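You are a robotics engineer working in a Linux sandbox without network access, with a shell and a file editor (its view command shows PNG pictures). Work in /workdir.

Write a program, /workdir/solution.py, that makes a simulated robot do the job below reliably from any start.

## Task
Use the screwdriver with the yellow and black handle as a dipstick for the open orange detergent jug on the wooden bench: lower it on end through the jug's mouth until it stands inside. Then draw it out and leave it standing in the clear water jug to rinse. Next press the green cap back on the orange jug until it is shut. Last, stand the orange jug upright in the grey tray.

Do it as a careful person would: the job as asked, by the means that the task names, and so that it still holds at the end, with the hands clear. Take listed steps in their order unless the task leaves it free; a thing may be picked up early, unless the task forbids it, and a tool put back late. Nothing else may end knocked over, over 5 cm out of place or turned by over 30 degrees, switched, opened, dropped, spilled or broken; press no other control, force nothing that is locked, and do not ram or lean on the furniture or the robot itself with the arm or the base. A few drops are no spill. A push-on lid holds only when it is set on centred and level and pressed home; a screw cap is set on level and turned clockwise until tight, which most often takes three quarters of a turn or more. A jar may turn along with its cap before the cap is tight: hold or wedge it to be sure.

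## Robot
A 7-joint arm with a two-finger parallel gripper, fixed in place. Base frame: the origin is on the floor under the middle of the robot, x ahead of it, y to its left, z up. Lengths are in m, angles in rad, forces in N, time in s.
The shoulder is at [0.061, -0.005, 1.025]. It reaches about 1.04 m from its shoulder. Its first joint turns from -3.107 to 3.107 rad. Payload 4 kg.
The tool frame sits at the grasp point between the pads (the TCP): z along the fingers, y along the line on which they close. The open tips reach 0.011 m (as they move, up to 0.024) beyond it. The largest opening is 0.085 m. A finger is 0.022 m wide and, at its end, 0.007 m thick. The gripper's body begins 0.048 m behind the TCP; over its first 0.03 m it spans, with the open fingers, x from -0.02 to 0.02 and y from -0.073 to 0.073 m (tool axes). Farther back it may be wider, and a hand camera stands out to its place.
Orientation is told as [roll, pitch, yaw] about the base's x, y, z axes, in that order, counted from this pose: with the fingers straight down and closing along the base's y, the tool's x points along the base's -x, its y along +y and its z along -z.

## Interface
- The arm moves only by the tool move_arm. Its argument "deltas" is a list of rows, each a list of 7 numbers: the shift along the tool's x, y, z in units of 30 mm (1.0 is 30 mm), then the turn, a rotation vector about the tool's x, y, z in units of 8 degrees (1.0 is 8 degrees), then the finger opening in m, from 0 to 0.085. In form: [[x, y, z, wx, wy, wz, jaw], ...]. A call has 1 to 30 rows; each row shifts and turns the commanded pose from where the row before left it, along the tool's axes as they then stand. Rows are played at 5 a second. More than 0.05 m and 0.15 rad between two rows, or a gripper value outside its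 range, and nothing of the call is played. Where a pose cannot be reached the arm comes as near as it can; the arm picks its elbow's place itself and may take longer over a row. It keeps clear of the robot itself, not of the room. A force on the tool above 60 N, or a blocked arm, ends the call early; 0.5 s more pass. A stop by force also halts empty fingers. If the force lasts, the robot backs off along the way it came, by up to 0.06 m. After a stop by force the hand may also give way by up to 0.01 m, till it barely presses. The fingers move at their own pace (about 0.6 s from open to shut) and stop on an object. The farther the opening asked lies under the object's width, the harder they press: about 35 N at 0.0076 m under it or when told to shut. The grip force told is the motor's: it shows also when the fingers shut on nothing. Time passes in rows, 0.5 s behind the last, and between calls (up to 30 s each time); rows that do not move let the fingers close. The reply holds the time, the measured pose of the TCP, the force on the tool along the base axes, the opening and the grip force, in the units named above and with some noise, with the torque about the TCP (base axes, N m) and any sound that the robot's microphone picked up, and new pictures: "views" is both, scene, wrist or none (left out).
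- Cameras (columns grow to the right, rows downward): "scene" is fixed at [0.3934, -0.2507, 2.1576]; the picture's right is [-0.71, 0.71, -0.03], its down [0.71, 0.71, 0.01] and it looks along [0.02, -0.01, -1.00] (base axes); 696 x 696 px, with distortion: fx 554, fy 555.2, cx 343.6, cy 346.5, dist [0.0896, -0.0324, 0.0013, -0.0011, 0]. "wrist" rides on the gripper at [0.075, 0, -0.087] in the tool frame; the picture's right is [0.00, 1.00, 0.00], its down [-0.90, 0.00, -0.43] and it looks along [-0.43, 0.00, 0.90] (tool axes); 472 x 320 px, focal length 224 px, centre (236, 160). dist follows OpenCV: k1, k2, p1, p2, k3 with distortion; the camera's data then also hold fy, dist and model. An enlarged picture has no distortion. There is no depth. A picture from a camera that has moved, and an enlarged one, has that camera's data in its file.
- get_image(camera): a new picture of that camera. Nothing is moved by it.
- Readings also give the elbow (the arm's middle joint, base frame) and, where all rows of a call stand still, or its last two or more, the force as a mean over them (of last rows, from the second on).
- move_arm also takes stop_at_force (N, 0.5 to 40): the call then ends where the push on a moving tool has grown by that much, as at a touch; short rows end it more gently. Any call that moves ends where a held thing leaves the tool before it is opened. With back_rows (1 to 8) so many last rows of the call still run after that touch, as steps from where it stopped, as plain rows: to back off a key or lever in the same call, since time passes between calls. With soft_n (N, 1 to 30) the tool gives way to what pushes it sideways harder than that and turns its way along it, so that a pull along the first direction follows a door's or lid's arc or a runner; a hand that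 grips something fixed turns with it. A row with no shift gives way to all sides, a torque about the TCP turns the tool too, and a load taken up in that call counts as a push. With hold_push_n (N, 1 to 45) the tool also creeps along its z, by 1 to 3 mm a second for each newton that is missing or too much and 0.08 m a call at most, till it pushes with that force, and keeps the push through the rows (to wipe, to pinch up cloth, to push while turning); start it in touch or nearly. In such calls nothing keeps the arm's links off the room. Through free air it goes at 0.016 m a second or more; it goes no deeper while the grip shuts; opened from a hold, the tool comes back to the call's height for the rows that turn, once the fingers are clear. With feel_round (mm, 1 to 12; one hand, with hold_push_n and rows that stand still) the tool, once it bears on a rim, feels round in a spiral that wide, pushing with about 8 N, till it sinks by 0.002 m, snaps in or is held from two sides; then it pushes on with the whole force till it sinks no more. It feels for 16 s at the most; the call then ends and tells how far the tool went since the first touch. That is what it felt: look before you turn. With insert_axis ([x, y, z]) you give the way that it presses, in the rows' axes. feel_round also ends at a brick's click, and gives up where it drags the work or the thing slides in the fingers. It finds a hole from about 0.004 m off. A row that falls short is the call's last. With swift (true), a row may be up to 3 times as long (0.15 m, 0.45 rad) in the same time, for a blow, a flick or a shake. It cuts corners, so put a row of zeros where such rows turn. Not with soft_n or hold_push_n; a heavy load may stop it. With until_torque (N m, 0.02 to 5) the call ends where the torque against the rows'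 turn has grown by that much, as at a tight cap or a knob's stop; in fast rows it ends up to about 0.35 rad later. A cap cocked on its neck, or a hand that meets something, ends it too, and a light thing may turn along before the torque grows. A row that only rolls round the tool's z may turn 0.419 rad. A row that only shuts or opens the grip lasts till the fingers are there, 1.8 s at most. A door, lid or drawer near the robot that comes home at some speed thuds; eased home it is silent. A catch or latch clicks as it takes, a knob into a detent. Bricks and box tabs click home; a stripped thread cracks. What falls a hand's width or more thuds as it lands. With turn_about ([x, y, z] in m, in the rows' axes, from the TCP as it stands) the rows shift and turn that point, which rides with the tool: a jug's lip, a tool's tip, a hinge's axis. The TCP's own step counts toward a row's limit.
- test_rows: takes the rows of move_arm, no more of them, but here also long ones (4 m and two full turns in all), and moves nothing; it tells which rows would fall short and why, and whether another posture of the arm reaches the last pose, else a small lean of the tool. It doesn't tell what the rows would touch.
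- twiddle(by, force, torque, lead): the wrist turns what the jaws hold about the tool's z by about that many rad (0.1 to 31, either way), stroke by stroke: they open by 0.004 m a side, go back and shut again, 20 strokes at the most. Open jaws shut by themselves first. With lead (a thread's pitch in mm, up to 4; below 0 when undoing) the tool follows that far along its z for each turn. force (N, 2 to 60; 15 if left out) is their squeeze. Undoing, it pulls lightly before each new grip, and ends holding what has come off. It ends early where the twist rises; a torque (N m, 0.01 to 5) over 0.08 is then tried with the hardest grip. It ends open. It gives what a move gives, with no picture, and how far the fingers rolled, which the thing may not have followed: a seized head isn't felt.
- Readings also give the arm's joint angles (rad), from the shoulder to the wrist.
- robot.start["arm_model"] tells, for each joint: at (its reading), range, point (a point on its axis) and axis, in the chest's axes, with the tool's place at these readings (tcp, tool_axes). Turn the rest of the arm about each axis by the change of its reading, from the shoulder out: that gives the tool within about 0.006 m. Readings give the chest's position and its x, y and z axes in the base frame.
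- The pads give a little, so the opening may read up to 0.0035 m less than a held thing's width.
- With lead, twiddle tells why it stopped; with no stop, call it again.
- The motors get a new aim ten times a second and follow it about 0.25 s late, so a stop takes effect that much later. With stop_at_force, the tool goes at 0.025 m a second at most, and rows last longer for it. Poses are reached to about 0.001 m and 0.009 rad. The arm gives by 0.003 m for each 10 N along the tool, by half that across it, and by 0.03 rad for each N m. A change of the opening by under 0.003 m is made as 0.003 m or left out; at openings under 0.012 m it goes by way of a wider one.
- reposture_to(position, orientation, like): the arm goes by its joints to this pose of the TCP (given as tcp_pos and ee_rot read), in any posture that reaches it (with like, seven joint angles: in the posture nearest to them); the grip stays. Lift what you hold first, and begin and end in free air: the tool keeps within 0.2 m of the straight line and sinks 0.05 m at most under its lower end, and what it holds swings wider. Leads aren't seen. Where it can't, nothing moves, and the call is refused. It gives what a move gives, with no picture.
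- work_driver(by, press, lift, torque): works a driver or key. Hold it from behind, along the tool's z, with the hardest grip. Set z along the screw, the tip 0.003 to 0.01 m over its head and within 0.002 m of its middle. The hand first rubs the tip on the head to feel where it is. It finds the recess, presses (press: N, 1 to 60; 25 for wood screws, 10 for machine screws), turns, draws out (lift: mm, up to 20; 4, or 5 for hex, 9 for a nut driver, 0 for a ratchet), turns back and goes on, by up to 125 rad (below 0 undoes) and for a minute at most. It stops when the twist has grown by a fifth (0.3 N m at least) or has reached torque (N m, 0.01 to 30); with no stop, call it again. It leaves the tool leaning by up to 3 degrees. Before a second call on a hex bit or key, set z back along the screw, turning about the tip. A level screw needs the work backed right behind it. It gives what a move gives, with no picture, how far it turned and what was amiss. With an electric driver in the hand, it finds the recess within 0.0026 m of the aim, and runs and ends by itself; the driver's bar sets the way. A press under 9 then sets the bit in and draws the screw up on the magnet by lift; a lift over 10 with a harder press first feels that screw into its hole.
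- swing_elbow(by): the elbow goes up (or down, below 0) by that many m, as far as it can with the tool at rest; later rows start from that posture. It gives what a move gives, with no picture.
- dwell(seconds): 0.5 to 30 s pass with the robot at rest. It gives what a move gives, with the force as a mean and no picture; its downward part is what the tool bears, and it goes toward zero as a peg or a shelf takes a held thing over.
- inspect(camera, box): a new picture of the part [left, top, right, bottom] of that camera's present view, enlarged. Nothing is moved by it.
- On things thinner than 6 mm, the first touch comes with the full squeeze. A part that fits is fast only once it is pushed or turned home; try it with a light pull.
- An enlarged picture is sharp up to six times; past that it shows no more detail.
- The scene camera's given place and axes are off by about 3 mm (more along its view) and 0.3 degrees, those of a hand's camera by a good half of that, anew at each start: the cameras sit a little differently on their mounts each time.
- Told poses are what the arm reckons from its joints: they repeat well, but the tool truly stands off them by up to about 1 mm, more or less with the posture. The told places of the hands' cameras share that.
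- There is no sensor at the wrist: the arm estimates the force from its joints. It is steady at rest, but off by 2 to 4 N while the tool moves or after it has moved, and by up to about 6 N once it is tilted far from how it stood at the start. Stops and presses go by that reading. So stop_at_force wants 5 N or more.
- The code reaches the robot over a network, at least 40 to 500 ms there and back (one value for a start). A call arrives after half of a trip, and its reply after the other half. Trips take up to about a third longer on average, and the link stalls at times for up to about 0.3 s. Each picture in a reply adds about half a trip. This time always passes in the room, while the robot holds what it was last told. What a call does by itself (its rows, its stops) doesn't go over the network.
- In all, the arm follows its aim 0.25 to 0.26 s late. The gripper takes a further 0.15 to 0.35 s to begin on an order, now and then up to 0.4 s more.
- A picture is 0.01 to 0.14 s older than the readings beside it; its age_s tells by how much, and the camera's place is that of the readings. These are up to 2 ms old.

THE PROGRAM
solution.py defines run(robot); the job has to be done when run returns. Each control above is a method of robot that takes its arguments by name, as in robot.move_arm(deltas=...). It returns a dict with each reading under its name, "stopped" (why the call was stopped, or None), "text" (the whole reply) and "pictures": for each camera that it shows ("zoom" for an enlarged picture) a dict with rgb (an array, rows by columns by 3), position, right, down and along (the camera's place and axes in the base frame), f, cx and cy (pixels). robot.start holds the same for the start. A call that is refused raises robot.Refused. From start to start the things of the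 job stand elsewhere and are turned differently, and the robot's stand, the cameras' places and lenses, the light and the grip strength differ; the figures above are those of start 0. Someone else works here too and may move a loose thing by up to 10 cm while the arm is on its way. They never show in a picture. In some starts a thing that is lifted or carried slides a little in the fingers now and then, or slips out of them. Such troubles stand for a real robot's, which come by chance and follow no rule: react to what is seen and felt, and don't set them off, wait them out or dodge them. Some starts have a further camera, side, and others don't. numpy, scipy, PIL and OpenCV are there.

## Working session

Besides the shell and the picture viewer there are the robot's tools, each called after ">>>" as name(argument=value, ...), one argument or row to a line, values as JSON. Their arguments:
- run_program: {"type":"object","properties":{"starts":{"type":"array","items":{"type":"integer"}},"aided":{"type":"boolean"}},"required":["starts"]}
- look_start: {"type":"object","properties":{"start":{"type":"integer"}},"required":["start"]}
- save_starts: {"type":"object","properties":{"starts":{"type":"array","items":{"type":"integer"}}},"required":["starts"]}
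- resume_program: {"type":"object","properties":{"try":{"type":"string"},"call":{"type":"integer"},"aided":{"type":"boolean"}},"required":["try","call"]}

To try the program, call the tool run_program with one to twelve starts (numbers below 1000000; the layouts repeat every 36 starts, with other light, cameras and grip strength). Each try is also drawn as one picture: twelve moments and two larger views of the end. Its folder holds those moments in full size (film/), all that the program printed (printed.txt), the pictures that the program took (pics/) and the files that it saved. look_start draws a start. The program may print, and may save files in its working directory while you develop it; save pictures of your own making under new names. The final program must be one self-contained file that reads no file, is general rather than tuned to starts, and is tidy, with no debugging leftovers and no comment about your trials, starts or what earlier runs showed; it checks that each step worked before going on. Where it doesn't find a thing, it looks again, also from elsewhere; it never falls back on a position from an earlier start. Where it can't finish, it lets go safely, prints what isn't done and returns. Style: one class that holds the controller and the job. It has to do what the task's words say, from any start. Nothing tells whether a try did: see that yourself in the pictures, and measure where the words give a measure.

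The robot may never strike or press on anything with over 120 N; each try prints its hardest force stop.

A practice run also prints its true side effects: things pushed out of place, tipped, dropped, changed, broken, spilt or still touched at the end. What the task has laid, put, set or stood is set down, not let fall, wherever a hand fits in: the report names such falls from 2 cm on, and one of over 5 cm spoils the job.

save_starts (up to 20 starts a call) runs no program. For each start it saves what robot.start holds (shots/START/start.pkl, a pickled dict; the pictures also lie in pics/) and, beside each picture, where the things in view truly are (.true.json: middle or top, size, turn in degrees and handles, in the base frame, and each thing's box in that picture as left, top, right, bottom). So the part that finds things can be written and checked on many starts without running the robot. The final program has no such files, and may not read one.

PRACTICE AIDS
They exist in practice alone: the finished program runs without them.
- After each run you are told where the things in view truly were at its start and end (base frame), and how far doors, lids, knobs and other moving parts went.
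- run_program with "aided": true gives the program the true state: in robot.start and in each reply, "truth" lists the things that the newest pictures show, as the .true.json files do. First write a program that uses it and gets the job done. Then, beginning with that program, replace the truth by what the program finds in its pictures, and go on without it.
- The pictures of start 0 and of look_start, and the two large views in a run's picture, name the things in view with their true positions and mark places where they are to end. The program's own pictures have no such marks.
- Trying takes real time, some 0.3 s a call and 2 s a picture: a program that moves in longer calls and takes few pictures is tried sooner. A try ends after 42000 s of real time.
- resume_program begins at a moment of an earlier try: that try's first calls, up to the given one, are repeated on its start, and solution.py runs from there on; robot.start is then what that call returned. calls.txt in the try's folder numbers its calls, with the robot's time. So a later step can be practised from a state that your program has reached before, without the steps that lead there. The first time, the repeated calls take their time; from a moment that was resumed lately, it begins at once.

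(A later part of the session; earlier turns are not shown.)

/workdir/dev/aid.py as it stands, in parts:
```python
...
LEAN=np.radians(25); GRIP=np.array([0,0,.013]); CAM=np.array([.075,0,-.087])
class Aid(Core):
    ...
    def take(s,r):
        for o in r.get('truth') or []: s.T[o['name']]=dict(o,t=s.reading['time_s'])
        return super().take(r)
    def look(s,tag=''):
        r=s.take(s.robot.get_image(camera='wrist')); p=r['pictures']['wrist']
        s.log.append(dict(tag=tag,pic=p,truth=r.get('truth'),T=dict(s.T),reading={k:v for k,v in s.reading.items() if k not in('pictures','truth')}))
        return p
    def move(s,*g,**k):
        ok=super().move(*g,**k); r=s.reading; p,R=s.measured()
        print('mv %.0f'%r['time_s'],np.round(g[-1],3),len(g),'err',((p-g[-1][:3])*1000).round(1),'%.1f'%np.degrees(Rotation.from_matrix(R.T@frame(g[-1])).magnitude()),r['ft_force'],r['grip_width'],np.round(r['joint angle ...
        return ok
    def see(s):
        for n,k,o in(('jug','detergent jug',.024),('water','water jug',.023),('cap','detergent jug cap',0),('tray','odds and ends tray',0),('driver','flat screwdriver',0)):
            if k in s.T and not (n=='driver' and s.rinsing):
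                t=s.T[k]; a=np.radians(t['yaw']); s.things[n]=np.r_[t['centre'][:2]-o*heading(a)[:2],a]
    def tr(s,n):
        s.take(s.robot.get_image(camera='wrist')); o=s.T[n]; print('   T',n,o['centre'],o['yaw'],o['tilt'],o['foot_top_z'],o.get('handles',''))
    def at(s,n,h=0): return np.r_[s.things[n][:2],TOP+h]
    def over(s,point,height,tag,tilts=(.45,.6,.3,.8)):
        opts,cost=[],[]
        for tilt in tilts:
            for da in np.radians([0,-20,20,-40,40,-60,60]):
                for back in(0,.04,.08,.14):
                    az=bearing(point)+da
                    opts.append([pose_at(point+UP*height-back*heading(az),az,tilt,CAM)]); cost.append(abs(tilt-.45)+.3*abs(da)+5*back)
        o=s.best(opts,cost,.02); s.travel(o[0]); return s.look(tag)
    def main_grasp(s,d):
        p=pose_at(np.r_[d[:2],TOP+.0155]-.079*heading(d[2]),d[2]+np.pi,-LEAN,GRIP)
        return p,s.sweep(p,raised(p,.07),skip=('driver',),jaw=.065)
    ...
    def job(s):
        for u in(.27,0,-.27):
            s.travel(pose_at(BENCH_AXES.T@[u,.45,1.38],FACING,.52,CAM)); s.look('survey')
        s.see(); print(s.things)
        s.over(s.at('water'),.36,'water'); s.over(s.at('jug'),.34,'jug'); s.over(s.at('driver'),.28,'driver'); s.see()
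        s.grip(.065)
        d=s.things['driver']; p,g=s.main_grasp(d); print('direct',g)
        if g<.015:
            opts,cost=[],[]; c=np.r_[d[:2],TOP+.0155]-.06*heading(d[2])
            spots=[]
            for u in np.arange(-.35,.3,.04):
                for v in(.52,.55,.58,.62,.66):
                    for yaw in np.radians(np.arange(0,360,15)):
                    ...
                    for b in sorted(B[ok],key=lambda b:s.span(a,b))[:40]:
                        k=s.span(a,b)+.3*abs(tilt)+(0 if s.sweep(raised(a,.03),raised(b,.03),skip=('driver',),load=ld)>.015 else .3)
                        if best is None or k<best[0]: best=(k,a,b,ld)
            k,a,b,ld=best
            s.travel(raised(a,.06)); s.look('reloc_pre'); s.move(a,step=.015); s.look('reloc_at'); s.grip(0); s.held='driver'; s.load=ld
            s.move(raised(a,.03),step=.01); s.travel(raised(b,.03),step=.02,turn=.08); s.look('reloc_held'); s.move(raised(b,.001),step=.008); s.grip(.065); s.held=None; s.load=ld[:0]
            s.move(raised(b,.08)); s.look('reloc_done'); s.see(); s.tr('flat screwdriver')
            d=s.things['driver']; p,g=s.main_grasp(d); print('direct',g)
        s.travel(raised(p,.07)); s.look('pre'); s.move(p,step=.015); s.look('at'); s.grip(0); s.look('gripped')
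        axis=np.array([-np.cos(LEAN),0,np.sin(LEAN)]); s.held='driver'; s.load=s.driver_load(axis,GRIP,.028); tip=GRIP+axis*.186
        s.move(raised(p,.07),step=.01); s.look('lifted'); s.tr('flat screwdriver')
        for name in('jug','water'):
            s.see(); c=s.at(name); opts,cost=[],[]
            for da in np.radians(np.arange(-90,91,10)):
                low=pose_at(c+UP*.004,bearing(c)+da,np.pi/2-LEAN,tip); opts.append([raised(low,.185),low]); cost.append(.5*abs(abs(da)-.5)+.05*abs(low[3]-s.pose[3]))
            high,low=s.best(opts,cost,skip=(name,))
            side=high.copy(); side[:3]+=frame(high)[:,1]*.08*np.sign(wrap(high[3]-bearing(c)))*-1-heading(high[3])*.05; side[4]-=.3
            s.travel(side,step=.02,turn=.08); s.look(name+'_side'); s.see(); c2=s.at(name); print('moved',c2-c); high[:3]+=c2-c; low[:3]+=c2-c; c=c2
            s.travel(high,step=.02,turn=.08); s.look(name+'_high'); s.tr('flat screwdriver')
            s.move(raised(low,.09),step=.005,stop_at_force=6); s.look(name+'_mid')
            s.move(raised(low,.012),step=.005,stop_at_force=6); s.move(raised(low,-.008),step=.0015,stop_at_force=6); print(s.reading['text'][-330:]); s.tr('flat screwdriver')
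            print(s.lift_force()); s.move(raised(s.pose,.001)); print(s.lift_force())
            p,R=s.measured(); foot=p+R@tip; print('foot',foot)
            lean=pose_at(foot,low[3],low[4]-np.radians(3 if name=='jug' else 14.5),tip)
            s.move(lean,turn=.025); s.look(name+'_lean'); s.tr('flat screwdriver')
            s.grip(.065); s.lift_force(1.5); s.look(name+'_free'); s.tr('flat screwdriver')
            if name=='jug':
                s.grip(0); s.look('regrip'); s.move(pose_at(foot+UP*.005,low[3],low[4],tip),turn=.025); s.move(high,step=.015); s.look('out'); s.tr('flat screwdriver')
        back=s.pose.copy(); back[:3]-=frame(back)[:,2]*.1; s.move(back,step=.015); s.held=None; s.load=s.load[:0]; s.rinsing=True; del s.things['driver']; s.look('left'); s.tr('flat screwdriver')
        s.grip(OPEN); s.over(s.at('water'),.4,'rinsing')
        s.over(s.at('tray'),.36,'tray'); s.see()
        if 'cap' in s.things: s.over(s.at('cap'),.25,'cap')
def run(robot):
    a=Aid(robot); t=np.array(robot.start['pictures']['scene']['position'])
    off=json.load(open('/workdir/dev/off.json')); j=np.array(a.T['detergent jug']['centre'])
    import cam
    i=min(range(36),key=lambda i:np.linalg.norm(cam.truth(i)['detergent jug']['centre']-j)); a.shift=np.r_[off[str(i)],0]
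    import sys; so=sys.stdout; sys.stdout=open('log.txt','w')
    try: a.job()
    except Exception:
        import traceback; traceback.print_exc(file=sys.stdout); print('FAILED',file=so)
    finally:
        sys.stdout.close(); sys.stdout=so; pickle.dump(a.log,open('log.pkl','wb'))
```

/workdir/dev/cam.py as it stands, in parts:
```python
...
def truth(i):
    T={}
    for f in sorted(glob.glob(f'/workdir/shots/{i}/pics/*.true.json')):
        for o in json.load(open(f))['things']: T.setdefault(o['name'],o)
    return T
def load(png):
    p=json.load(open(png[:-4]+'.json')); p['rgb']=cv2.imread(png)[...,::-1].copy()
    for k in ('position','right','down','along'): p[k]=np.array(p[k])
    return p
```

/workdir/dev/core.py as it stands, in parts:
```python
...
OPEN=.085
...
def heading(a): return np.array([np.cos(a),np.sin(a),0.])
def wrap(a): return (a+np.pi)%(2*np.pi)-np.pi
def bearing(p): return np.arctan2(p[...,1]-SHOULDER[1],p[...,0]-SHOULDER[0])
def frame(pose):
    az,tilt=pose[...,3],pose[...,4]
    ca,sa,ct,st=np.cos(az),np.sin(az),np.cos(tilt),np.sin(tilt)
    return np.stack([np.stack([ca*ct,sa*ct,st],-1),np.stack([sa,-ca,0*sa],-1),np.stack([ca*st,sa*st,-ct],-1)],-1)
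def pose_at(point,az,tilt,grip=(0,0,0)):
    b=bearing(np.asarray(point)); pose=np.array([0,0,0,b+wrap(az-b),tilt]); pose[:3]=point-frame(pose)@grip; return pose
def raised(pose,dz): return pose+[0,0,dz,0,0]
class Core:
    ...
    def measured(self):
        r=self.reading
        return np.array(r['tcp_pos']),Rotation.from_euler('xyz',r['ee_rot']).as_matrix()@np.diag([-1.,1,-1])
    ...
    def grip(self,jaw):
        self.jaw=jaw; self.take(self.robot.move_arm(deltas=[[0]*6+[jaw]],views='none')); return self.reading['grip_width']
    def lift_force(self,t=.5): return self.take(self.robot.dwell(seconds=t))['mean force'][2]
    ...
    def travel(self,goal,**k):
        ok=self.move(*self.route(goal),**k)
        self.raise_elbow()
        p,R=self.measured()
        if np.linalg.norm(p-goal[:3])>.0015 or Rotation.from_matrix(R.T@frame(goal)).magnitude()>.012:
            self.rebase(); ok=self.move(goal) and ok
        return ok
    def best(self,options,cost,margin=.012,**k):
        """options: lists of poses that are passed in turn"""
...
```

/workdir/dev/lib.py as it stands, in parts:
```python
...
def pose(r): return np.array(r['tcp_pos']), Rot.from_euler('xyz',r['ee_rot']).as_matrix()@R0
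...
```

View /workdir/viz/s.jpg

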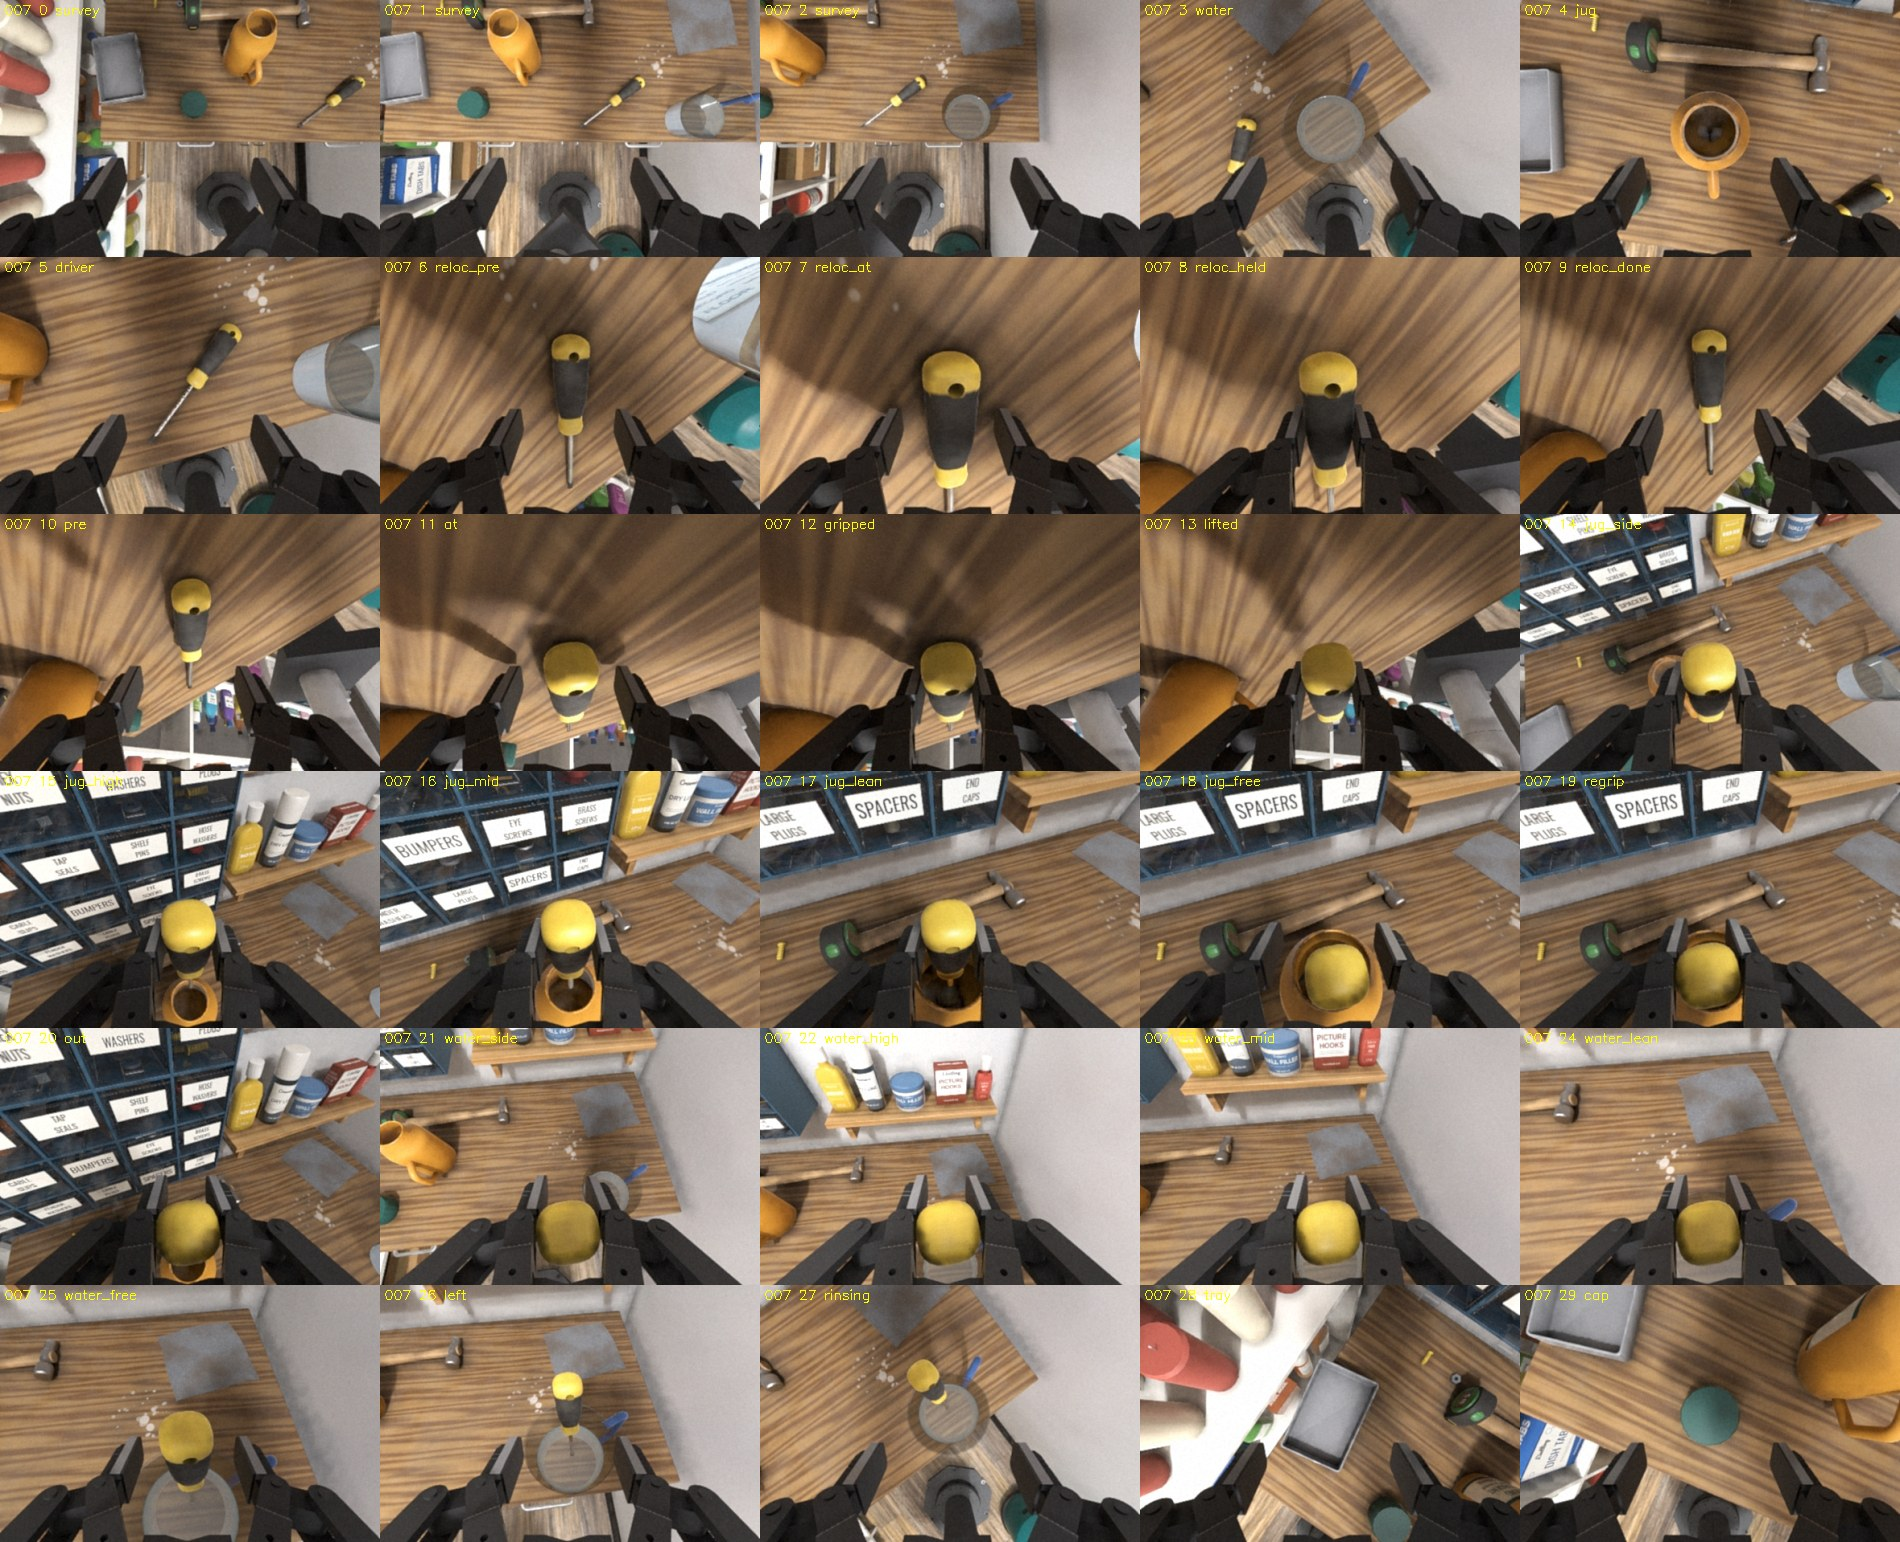

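View /workdir/start0/pics/000_scene.png

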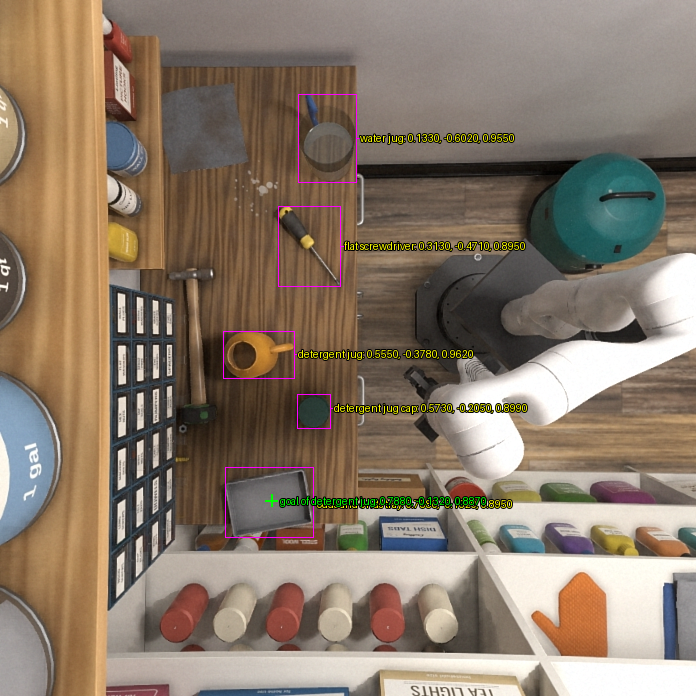

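```bash
cd /workdir; python - <<'E'
import re
s=open('dev/aid.py').read()
a=s.index("        for name in('jug','water'):"); b=s.index("def run(robot):")
new='''        for name in('jug','water'):
            s.over(s.at(name,.1),.27,name+'_side',backs=(.11,.14,.09,.17)); s.see(); s.inhand()
            c=s.at(name); opts,cost=[],[]
            for da in np.radians(np.arange(-90,91,10)):
                low=pose_at(c+UP*.004,bearing(c)+da,np.pi/2-LEAN,tip); opts.append([raised(low,.185),low]); cost.append(.5*abs(abs(da)-.5)+.05*abs(low[3]-s.pose[3]))
            high,low=s.best(opts,cost,skip=(name,))
            s.travel(high,step=.02,turn=.08); s.look(name+'_high'); s.see(); c2=s.at(name); print('moved',c2-c); high[:3]+=c2-c; low[:3]+=c2-c; c=c2; s.move(high); s.inhand()
            s.move(raised(low,.09),step=.005,stop_at_force=6); s.look(name+'_mid')
            az=low[3]; off=.015 if name=='jug' else .012
            foot=c+UP*.004-off*heading(az); lean=np.radians(8 if name=='jug' else 18)
            low2=pose_at(foot,az,low[4]-lean,tip)
            s.move(raised(low2,.012),step=.005,turn=.03,stop_at_force=6); s.move(raised(low2,-.008),step=.0015,stop_at_force=6); s.inhand()
            s.look(name+'_lean'); s.tr('flat screwdriver')
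            s.grip(.065); s.lift_force(1.5); s.look(name+'_free'); s.tr('flat screwdriver')
            if name=='jug':
                s.grip(0); s.look('regrip'); s.inhand(); s.move(raised(low,.02),step=.005,turn=.03); s.move(high,step=.015); s.look('out'); s.inhand()
        back=s.pose.copy(); back[:3]-=frame(back)[:,2]*.1; s.move(back,step=.015); s.held=None; s.load=s.load[:0]; s.rinsing=True; del s.things['driver']; s.look('left'); s.tr('flat screwdriver')
        s.grip(OPEN); s.over(s.at('water'),.4,'rinsing')
        s.over(s.at('jug'),.34,'jug2'); s.over(s.at('cap'),.22,'cap'); s.see()
        def opts_at(c,h,grip=(0,0,0),das=range(-90,91,15)):
            o,k=[],[]
            for da in np.radians(das):
                for tilt in(.45,.6):
                    p=pose_at(c,bearing(c)+da,tilt,grip); o.append([raised(p,h),p]); k.append(abs(da)*.3+abs(tilt-.45))
            return o,k
        hi,lo=s.best(*opts_at(s.at('cap',.024),.06),skip=('cap',)); s.travel(hi); s.look('cap_pre'); c=s.at('cap'); s.see(); d=s.at('cap')-c; print('moved',d); hi[:3]+=d; lo[:3]+=d; s.move(hi)
        s.move(lo,step=.015); s.look('cap_at'); s.grip(0); s.look('cap_gripped'); s.held='cap'; R=frame(lo); s.load=np.array([[*(R.T@[0,0,-.005]),.04]])
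        s.move(raised(lo,.03),step=.01); s.look('cap_lifted'); s.inhand('detergent jug cap')
        c=s.at('jug',.15+.024); o,k=opts_at(c,.04); o2=[(a,b) for a,b in zip(o,k) if abs(a[0][4]-lo[4])<.01]
        hi,lo=s.best(*zip(*o2),skip=('jug',)); side=hi.copy(); side[:3]-=heading(hi[3])*.105; side[2]+=.01
        s.travel(side,step=.02,turn=.08); s.look('cap_side'); s.inhand('detergent jug cap'); s.see(); d=s.at('jug',.174)-c; print('moved',d); hi[:3]+=d; lo[:3]+=d
        s.move(hi,step=.015); s.look('cap_high'); s.inhand('detergent jug cap')
        s.move(raised(lo,-.01),step=.003,stop_at_force=6); f0=s.lift_force(); s.tr('detergent jug cap'); z=s.pose.copy(); s.heard=''
        for i in range(12):
            Core.move(s,raised(z,-.001*(i+1))); f=s.reading['ft_force']; print('   press',i,round(s.reading['tcp_pos'][2]-lo[2],4),f,s.heard)
            if s.heard or f[2]>28: break
        s.tr('detergent jug cap'); s.move(raised(lo,.0)); s.grip(OPEN); s.look('cap_free'); s.held=None; s.load=s.load[:0]; s.move(raised(lo,.06),step=.015); s.look('cap_on'); s.tr('detergent jug cap'); s.tr('detergent jug')
        s.capped=True; s.see(); del s.things['cap']
        s.over(s.at('tray'),.3,'tray'); s.over(s.at('jug'),.36,'jug3'); s.see(); s.things.pop('cap',0)
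        j,t=s.things['jug'],s.things['tray']; o,k=[],[]
        for da in np.radians(range(-90,91,15)):
          for tilt in(.45,.6):
            a=pose_at(s.at('jug',.174),bearing(s.at('jug'))+da,tilt)
            for e in np.radians([0,20,-20,35,-35]):
              for fl in(0,np.pi):
                yaw=t[2]+fl+e; turn=wrap(yaw-j[2]); b=a.copy(); b[:3]=s.at('tray',.174+.004)-.015*heading(t[2]+fl); b[3]+=turn
                o.append([raised(a,.06),a,raised(a,.04),raised(b,.04),b,raised(b,.06)]); k.append(.3*abs(da)+abs(tilt-.45)+.3*abs(e)+.3*abs(b[3]-bearing(b))+.1*abs(turn))
        o=s.best(o,k,skip=('jug','tray')); s.travel(o[0]); s.look('jug_pre'); s.move(o[1],step=.015); w0=s.lift_force(); s.grip(0); s.look('jug_gripped'); s.move(o[2],step=.006); print('weight',s.lift_force()-w0); s.look('jug_lifted'); s.tr('detergent jug')
        mid=o[2]+(o[3]-o[2])*.5; s.move(mid,step=.012,turn=.05); s.look('jug_carry'); s.move(o[3],step=.012,turn=.05); s.look('jug_over'); s.tr('detergent jug'); s.tr('odds and ends tray'); print('weight',s.lift_force()-w0)
        s.move(raised(o[4],-.01),step=.002,stop_at_force=6); print(s.pose-o[4]); s.grip(OPEN); s.look('jug_free'); s.move(o[5],step=.015); s.look('jug_left'); s.over(s.at('tray'),.4,'done'); s.tr('detergent jug'); s.tr('detergent jug cap')
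    def inhand(s,n='flat screwdriver'):
        s.take(s.robot.get_image(camera='wrist')); o=s.T[n]; p,R=s.measured(); c=R.T@(o['centre']-p)
        if 'handles' in o: a=R.T@(np.array(o['centre'])-o['handles'][0]); print('   H',(c*1000).round(),'%.1f %.1f'%(np.degrees(np.arctan2(a[2],-a[0])),np.degrees(a[1]/.06)),s.reading['grip_width'],o['t'])
        else: print('   H',(c*1000).round(),o['tilt'],o['t'])
'''
s=s[:a]+new+s[b:]
s=s.replace("def over(s,point,height,tag,tilts=(.45,.6,.3,.8)):","def over(s,point,height,tag,tilts=(.45,.6,.3,.8),backs=(0,.04,.08,.14)):").replace("for back in(0,.04,.08,.14):","for back in backs:").replace("+5*back)","+5*abs(back-backs[0]))")
s=s.replace("s.look('lifted'); s.tr('flat screwdriver')","s.look('lifted'); s.inhand()")
s=s.replace("s.travel(raised(p,.07)); s.look('pre');","s.travel(raised(p,.07)); s.look('pre'); s.see(); print('moved',s.things['driver']-d); p,g=s.main_grasp(s.things['driver']); s.travel(raised(p,.07));")
s=s.replace("        s.see(); print(s.things)\n","        s.take(s.robot.get_image(camera='scene')); s.see(); print(s.things)\n")
s=s.replace("    import sys; so=","    for n,o in cam.truth(i).items(): a.T.setdefault(n,dict(o,t=0))\n    import sys; so=")
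open('dev/aid.py','w').write(s)
E
python - <<'E'
import sys; sys.path.insert(0,'/workdir/dev'); import cam, aid
print([i for i in range(36) if 'detergent jug cap' not in cam.truth(i)]); print(cam.truth(0)['flat screwdriver'])
E
```

```text
[1, 2, 3, 5, 7, 9, 10, 11, 12, 13, 15, 16, 20, 21, 22, 26, 29, 30, 31]
{'name': 'flat screwdriver', 'centre': [0.313, -0.471, 0.895], 'size': [0.214, 0.034, 0.031], 'yaw': 82.0, 'tilt': 0, 'foot_top_z': [0.88, 0.911], 'handles': [[0.305, -0.531, 0.895]], 'box': [278, 206, 340, 286]}
```

>>> run_program(
  starts=[1,2,3,4,5,6],
  aided=true,
)

```text
start 1: the program ran to its end; ended at 190 s after 150 calls; force stops 0; side effects: none; picture: runs/008_start1/film.png
truly, at the start (base frame, m): flat screwdriver middle [0.168, -0.503, 0.895], turned -116.0 degrees; detergent jug middle [0.359, -0.505, 0.962], turned 43.0 degrees; water jug middle [0.016, -0.717, 0.955], turned 135.0 degrees; odds and ends tray middle [0.545, -0.173, 0.895], turned -91.0 degrees
truly, at the end (base frame, m): flat screwdriver middle [0.022, -0.754, 0.988], turned 56.0 degrees; detergent jug middle [0.547, -0.165, 0.966], turned 89.0 degrees; water jug middle [0.016, -0.717, 0.955], turned 135.0 degrees; odds and ends tray middle [0.545, -0.173, 0.895], turned -91.0 degrees; detergent jug cap middle [0.547, -0.188, 1.054], turned 163.0 degrees; pillar candle middle [0.751, 0.118, 0.98], turned -45.0 degrees; pillar candle middle [0.826, 0.044, 0.98], turned -45.0 degrees; tape measure middle [0.577, -0.498, 0.913], turned 135.0 degrees; stray hex nut middle [0.742, -0.389, 0.884], turned 135.0 degrees; pillar candle middle [0.677, 0.193, 0.98], turned -45.0 degrees; pillar candle middle [0.9, -0.03, 0.98], turned -45.0 degrees
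truly, parts that move: sandpaper drawer slides from 0 (shut) to 320 (open) mm: 0 at the start, 0 to 0 on the way, 0 at the end; hose washers drawer slides from 0 (shut) to 105 (open) mm: 0 at the start, 0 to 0 on the way, 0 at the end; brass screws drawer slides from 0 (shut) to 105 (open) mm: 0 at the start, 0 to 0 on the way, 0 at the end; end caps drawer slides from 0 (shut) to 105 (open) mm: 0 at the start, 0 to 0 on the way, 0 at the end; spacers drawer slides from 0 (shut) to 105 (open) mm: -0 at the start, -0 to -0 on the way, -0 at the end

start 2: the program ran to its end; ended at 179 s after 151 calls; force stops 0; side effects: none; picture: runs/008_start2/film.png
truly, at the start (base frame, m): flat screwdriver middle [0.377, -0.545, 0.895], turned -90.0 degrees; detergent jug middle [0.508, -0.344, 0.962], turned -137.0 degrees; water jug middle [0.149, -0.668, 0.955], turned -106.0 degrees; odds and ends tray middle [0.757, -0.192, 0.895], turned -82.0 degrees
truly, at the end (base frame, m): flat screwdriver middle [0.149, -0.669, 0.989], turned 64.0 degrees; detergent jug middle [0.508, -0.342, 0.962], turned -137.0 degrees; water jug middle [0.149, -0.668, 0.955], turned -106.0 degrees; odds and ends tray middle [0.757, -0.192, 0.895], turned -82.0 degrees; lock nut middle [0.853, -0.329, 1.074], turned -141.0 degrees; dowels drawer middle [0.872, -0.348, 1.154], slid to 0.0 (shut 0.0, open 0.105); felt pads drawer middle [0.872, -0.348, 1.224], slid to -0.0 (shut 0.0, open 0.105); wing nuts drawer middle [0.928, -0.293, 1.154], slid to 0.0 (shut 0.0, open 0.105); cup hooks drawer middle [0.928, -0.293, 1.224], slid to 0.0 (shut 0.0, open 0.105); lock nuts drawer middle [0.872, -0.348, 1.084], slid to 0.0 (shut 0.0, open 0.105); fender washer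 middle [0.797, -0.385, 1.07], turned -130.0 degrees; cable clips drawer middle [0.817, -0.403, 1.154], slid to -0.0 (shut 0.0, open 0.105); carriage bolts drawer middle [0.928, -0.293, 1.084], slid to -0.0 (shut 0.0, open 0.105); wire nuts drawer middle [0.817, -0.403, 1.224], slid to 0.0 (shut 0.0, open 0.105); long screws drawer middle [0.872, -0.348, 1.294], slid to 0.0 (shut 0.0, open 0.105); fender washers drawer middle [0.817, -0.403, 1.084], slid to 0.0 (shut 0.0, open 0.105)
truly, parts that move: machine bolts drawer slides from 0 (shut) to 105 (open) mm: 0 at the start, 0 to 0 on the way, 0 at the end; wire nuts drawer slides from 0 (shut) to 105 (open) mm: 0 at the start, 0 to 0 on the way, 0 at the end; hex nuts drawer slides from 0 (shut) to 105 (open) mm: 0 at the start, 0 to 0 on the way, 0 at the end; tap seals drawer slides from 0 (shut) to 105 (open) mm: 0 at the start, 0 to 0 on the way, 0 at the end; long screws drawer slides from 0 (shut) to 105 (open) mm: 0 at the start, 0 to 0 on the way, 0 at the end; felt pads drawer slides from 0 (shut) to 105 (open) mm: -0 at the start, -0 to -0 on the way, -0 at the end; cable clips drawer slides from 0 (shut) to 105 (open) mm: -0 at the start, -0 to -0 on the way, -0 at the end; wall plugs drawer slides from 0 (shut) to 105 (open) mm: -0 at the start, -0 to -0 on the way, -0 at the end

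start 3: the program ran to its end; ended at 222 s after 156 calls; force stops 0; side effects: none; picture: runs/008_start3/film.png
truly, at the start (base frame, m): flat screwdriver middle [0.228, -0.478, 0.895], turned -149.0 degrees; detergent jug middle [0.37, -0.57, 0.962], turned -36.0 degrees; water jug middle [0.118, -0.706, 0.955], turned -62.0 degrees; odds and ends tray middle [0.654, -0.175, 0.895], turned 49.0 degrees
truly, at the end (base frame, m): flat screwdriver middle [0.097, -0.709, 0.989], turned 62.0 degrees; detergent jug middle [0.37, -0.57, 0.962], turned -36.0 degrees; water jug middle [0.118, -0.706, 0.955], turned -62.0 degrees; odds and ends tray middle [0.654, -0.175, 0.895], turned 49.0 degrees; detergent jug cap middle [0.646, -0.176, 0.903], turned 135.0 degrees; cable clip middle [0.797, -0.385, 1.144], turned -126.0 degrees; dowel middle [0.853, -0.33, 1.144], turned -127.0 degrees; wire nut middle [0.799, -0.384, 1.219], turned -140.0 degrees; felt pad middle [0.854, -0.328, 1.211], turned -132.0 degrees; fender washer middle [0.797, -0.385, 1.07], turned -130.0 degrees; lock nut middle [0.853, -0.329, 1.074], turned -141.0 degrees; bumper middle [0.743, -0.439, 1.141], turned -127.0 degrees; tap seal middle [0.741, -0.441, 1.211], turned -139.0 degrees; machine bolt middle [0.799, -0.384, 1.286], turned -134.0 degrees; wing nut middle [0.907, -0.276, 1.145], turned -133.0 degrees; cable clips drawer middle [0.817, -0.403, 1.154], slid to -0.0 (shut 0.0, open 0.105)
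truly, parts that move: machine bolts drawer slides from 0 (shut) to 105 (open) mm: 0 at the start, 0 to 0 on the way, 0 at the end; wall plugs drawer slides from 0 (shut) to 105 (open) mm: -0 at the start, -0 to -0 on the way, -0 at the end; hose washers drawer slides from 0 (shut) to 105 (open) mm: 0 at the start, 0 to 0 on the way, 0 at the end; sandpaper drawer slides from 0 (shut) to 320 (open) mm: 0 at the start, 0 to 0 on the way, 0 at the end; end caps drawer slides from 0 (shut) to 105 (open) mm: 0 at the start, 0 to 0 on the way, 0 at the end; brass screws drawer slides from 0 (shut) to 105 (open) mm: 0 at the start, 0 to 0 on the way, 0 at the end; driver drawer slides from 0 (shut) to 320 (open) mm: 0 at the start, 0 to 0 on the way, 0 at the end; large plugs drawer slides from 0 (shut) to 105 (open) mm: 0 at the start, 0 to 0 on the way, 0 at the end

start 4: the program ran to its end; ended at 216 s after 165 calls; force stops 0; side effects: none; picture: runs/008_start4/film.png
truly, at the start (base frame, m): flat screwdriver middle [0.191, -0.573, 0.895], turned -135.0 degrees; detergent jug middle [0.299, -0.435, 0.962], turned 130.0 degrees; water jug middle [0.049, -0.758, 0.955], turned 160.0 degrees; odds and ends tray middle [0.638, -0.297, 0.895], turned 140.0 degrees; detergent jug cap middle [0.445, -0.332, 0.899], turned 135.0 degrees
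truly, at the end (base frame, m): flat screwdriver middle [0.058, -0.786, 0.989], turned 59.0 degrees; detergent jug middle [0.3, -0.437, 0.962], turned 130.0 degrees; water jug middle [0.049, -0.758, 0.955], turned 160.0 degrees; odds and ends tray middle [0.638, -0.297, 0.895], turned 140.0 degrees; cable clip middle [0.762, -0.42, 1.144], turned -126.0 degrees; wire nut middle [0.763, -0.419, 1.219], turned -140.0 degrees; bumper middle [0.708, -0.474, 1.141], turned -127.0 degrees; tap seal middle [0.706, -0.476, 1.211], turned -139.0 degrees; felt pad middle [0.818, -0.364, 1.211], turned -132.0 degrees; fender washer middle [0.761, -0.421, 1.07], turned -130.0 degrees; cable clips drawer middle [0.782, -0.438, 1.154], slid to -0.0 (shut 0.0, open 0.105); machine bolt middle [0.763, -0.419, 1.286], turned -134.0 degrees; large wall plug middle [0.706, -0.476, 1.074], turned -129.0 degrees; wire nuts drawer middle [0.782, -0.438, 1.224], slid to 0.0 (shut 0.0, open 0.105); bumpers drawer middle [0.727, -0.493, 1.154], slid to -0.0 (shut 0.0, open 0.105); hex nut middle [0.71, -0.472, 1.283], turned -142.0 degrees
truly, parts that move: machine bolts drawer slides from 0 (shut) to 105 (open) mm: 0 at the start, 0 to 0 on the way, 0 at the end; wire nuts drawer slides from 0 (shut) to 105 (open) mm: 0 at the start, 0 to 0 on the way, 0 at the end; long screws drawer slides from 0 (shut) to 105 (open) mm: 0 at the start, 0 to 0 on the way, 0 at the end; felt pads drawer slides from 0 (shut) to 105 (open) mm: -0 at the start, -0 to -0 on the way, -0 at the end; wall plugs drawer slides from 0 (shut) to 105 (open) mm: -0 at the start, -0 to -0 on the way, -0 at the end; hose washers drawer slides from 0 (shut) to 105 (open) mm: 0 at the start, 0 to 0 on the way, 0 at the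 end; flat washers drawer slides from 0 (shut) to 105 (open) mm: 0 at the start, 0 to 0 on the way, 0 at the end; sandpaper drawer slides from 0 (shut) to 320 (open) mm: 0 at the start, 0 to 0 on the way, 0 at the end

start 5: the program ran to its end; ended at 215 s after 167 calls; force stops 0; side effects: none; picture: runs/008_start5/film.png
truly, at the start (base frame, m): flat screwdriver middle [0.267, -0.567, 0.895], turned -135.0 degrees; detergent jug middle [0.424, -0.443, 0.962], turned -55.0 degrees; water jug middle [0.136, -0.726, 0.955], turned -32.0 degrees; odds and ends tray middle [0.774, -0.158, 0.895], turned -32.0 degrees
truly, at the end (base frame, m): flat screwdriver middle [0.106, -0.734, 0.989], turned 65.0 degrees; detergent jug middle [0.424, -0.442, 0.962], turned -55.0 degrees; water jug middle [0.136, -0.726, 0.955], turned -32.0 degrees; odds and ends tray middle [0.774, -0.158, 0.895], turned -32.0 degrees; dowel middle [0.888, -0.365, 1.144], turned -127.0 degrees; felt pad middle [0.889, -0.364, 1.211], turned -132.0 degrees; detergent jug cap middle [0.764, -0.151, 0.903], turned -163.0 degrees; carriage bolt middle [0.945, -0.308, 1.076], turned -126.0 degrees; lock nut middle [0.889, -0.364, 1.074], turned -141.0 degrees; wing nuts drawer middle [0.963, -0.328, 1.154], slid to 0.0 (shut 0.0, open 0.105); dowels drawer middle [0.908, -0.383, 1.154], slid to 0.0 (shut 0.0, open 0.105); wire nut middle [0.834, -0.419, 1.219], turned -140.0 degrees; felt pads drawer middle [0.908, -0.383, 1.224], slid to -0.0 (shut 0.0, open 0.105); carriage bolts drawer middle [0.963, -0.328, 1.084], slid to -0.0 (shut 0.0, open 0.105); freezer bags box middle [0.9, 0.017, 1.355], turned -44.0 degrees; lock nuts drawer middle [0.908, -0.383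, 1.084], slid to 0.0 (shut 0.0, open 0.105)
truly, parts that move: sandpaper drawer slides from 0 (shut) to 320 (open) mm: 0 at the start, 0 to 0 on the way, 0 at the end; end caps drawer slides from 0 (shut) to 105 (open) mm: 0 at the start, 0 to 0 on the way, 0 at the end; brass screws drawer slides from 0 (shut) to 105 (open) mm: 0 at the start, 0 to 0 on the way, 0 at the end; hose washers drawer slides from 0 (shut) to 105 (open) mm: 0 at the start, 0 to 0 on the way, 0 at the end; spacers drawer slides from 0 (shut) to 105 (open) mm: -0 at the start, -0 to -0 on the way, -0 at the end; eye screws drawer slides from 0 (shut) to 105 (open) mm: 0 at the start, 0 to 0 on the way, 0 at the end; driver drawer slides from 0 (shut) to 320 (open) mm: 0 at the start, 0 to 0 on the way, 0 at the end; wall plugs drawer slides from 0 (shut) to 105 (open) mm: -0 at the start, -0 to -0 on the way, -0 at the end

start 6: the program ran to its end; ended at 213 s after 167 calls; force stops 0; side effects: none; picture: runs/008_start6/film.png
truly, at the start (base frame, m): flat screwdriver middle [0.279, -0.563, 0.895], turned 141.0 degrees; detergent jug middle [0.362, -0.414, 0.962], turned 39.0 degrees; water jug middle [0.157, -0.684, 0.955], turned 21.0 degrees; odds and ends tray middle [0.627, -0.279, 0.895], turned -4.0 degrees; detergent jug cap middle [0.487, -0.361, 0.899], turned 135.0 degrees
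truly, at the end (base frame, m): flat screwdriver middle [0.149, -0.71, 0.988], turned 130.0 degrees; detergent jug middle [0.36, -0.415, 0.962], turned 39.0 degrees; water jug middle [0.157, -0.684, 0.955], turned 21.0 degrees; odds and ends tray middle [0.627, -0.279, 0.895], turned -3.0 degrees; detergent jug cap middle [0.612, -0.277, 0.903], turned -166.0 degrees; cable clips drawer middle [0.817, -0.474, 1.154], slid to -0.0 (shut 0.0, open 0.105); wire nuts drawer middle [0.817, -0.474, 1.224], slid to 0.0 (shut 0.0, open 0.105); bumpers drawer middle [0.762, -0.529, 1.154], slid to -0.0 (shut 0.0, open 0.105); fender washers drawer middle [0.817, -0.474, 1.084], slid to 0.0 (shut 0.0, open 0.105); dowels drawer middle [0.872, -0.418, 1.154], slid to 0.0 (shut 0.0, open 0.105); tap seals drawer middle [0.762, -0.529, 1.224], slid to 0.0 (shut 0.0, open 0.105); felt pads drawer middle [0.872, -0.418, 1.224], slid to -0.0 (shut 0.0, open 0.105); large plugs drawer middle [0.762, -0.529, 1.084], slid to 0.0 (shut 0.0, open 0.105); lock nuts drawer middle [0.872, -0.418, 1.084], slid to 0.0 (shut 0.0, open 0.105); machine bolts drawer middle [0.817, -0.474, 1.294], slid to 0.0 (shut 0.0, open 0.105); hex nuts drawer middle [0.762, -0.529, 1.294], slid to 0.0 (shut 0.0, open 0.105)
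truly, parts that move: sandpaper drawer slides from 0 (shut) to 320 (open) mm: 0 at the start, 0 to 0 on the way, 0 at the end; end caps drawer slides from 0 (shut) to 105 (open) mm: 0 at the start, 0 to 0 on the way, 0 at the end; brass screws drawer slides from 0 (shut) to 105 (open) mm: 0 at the start, 0 to 0 on the way, 0 at the end; hose washers drawer slides from 0 (shut) to 105 (open) mm: 0 at the start, 0 to 0 on the way, 0 at the end; spacers drawer slides from 0 (shut) to 105 (open) mm: -0 at the start, -0 to -0 on the way, -0 at the end; eye screws drawer slides from 0 (shut) to 105 (open) mm: 0 at the start, 0 to 0 on the way, 0 at the end; shelf pins drawer slides from 0 (shut) to 105 (open) mm: 0 at the start, 0 to 0 on the way, 0 at the end; wall plugs drawer slides from 0 (shut) to 105 (open) mm: -0 at the start, -0 to -0 on the way, -0 at the end
```

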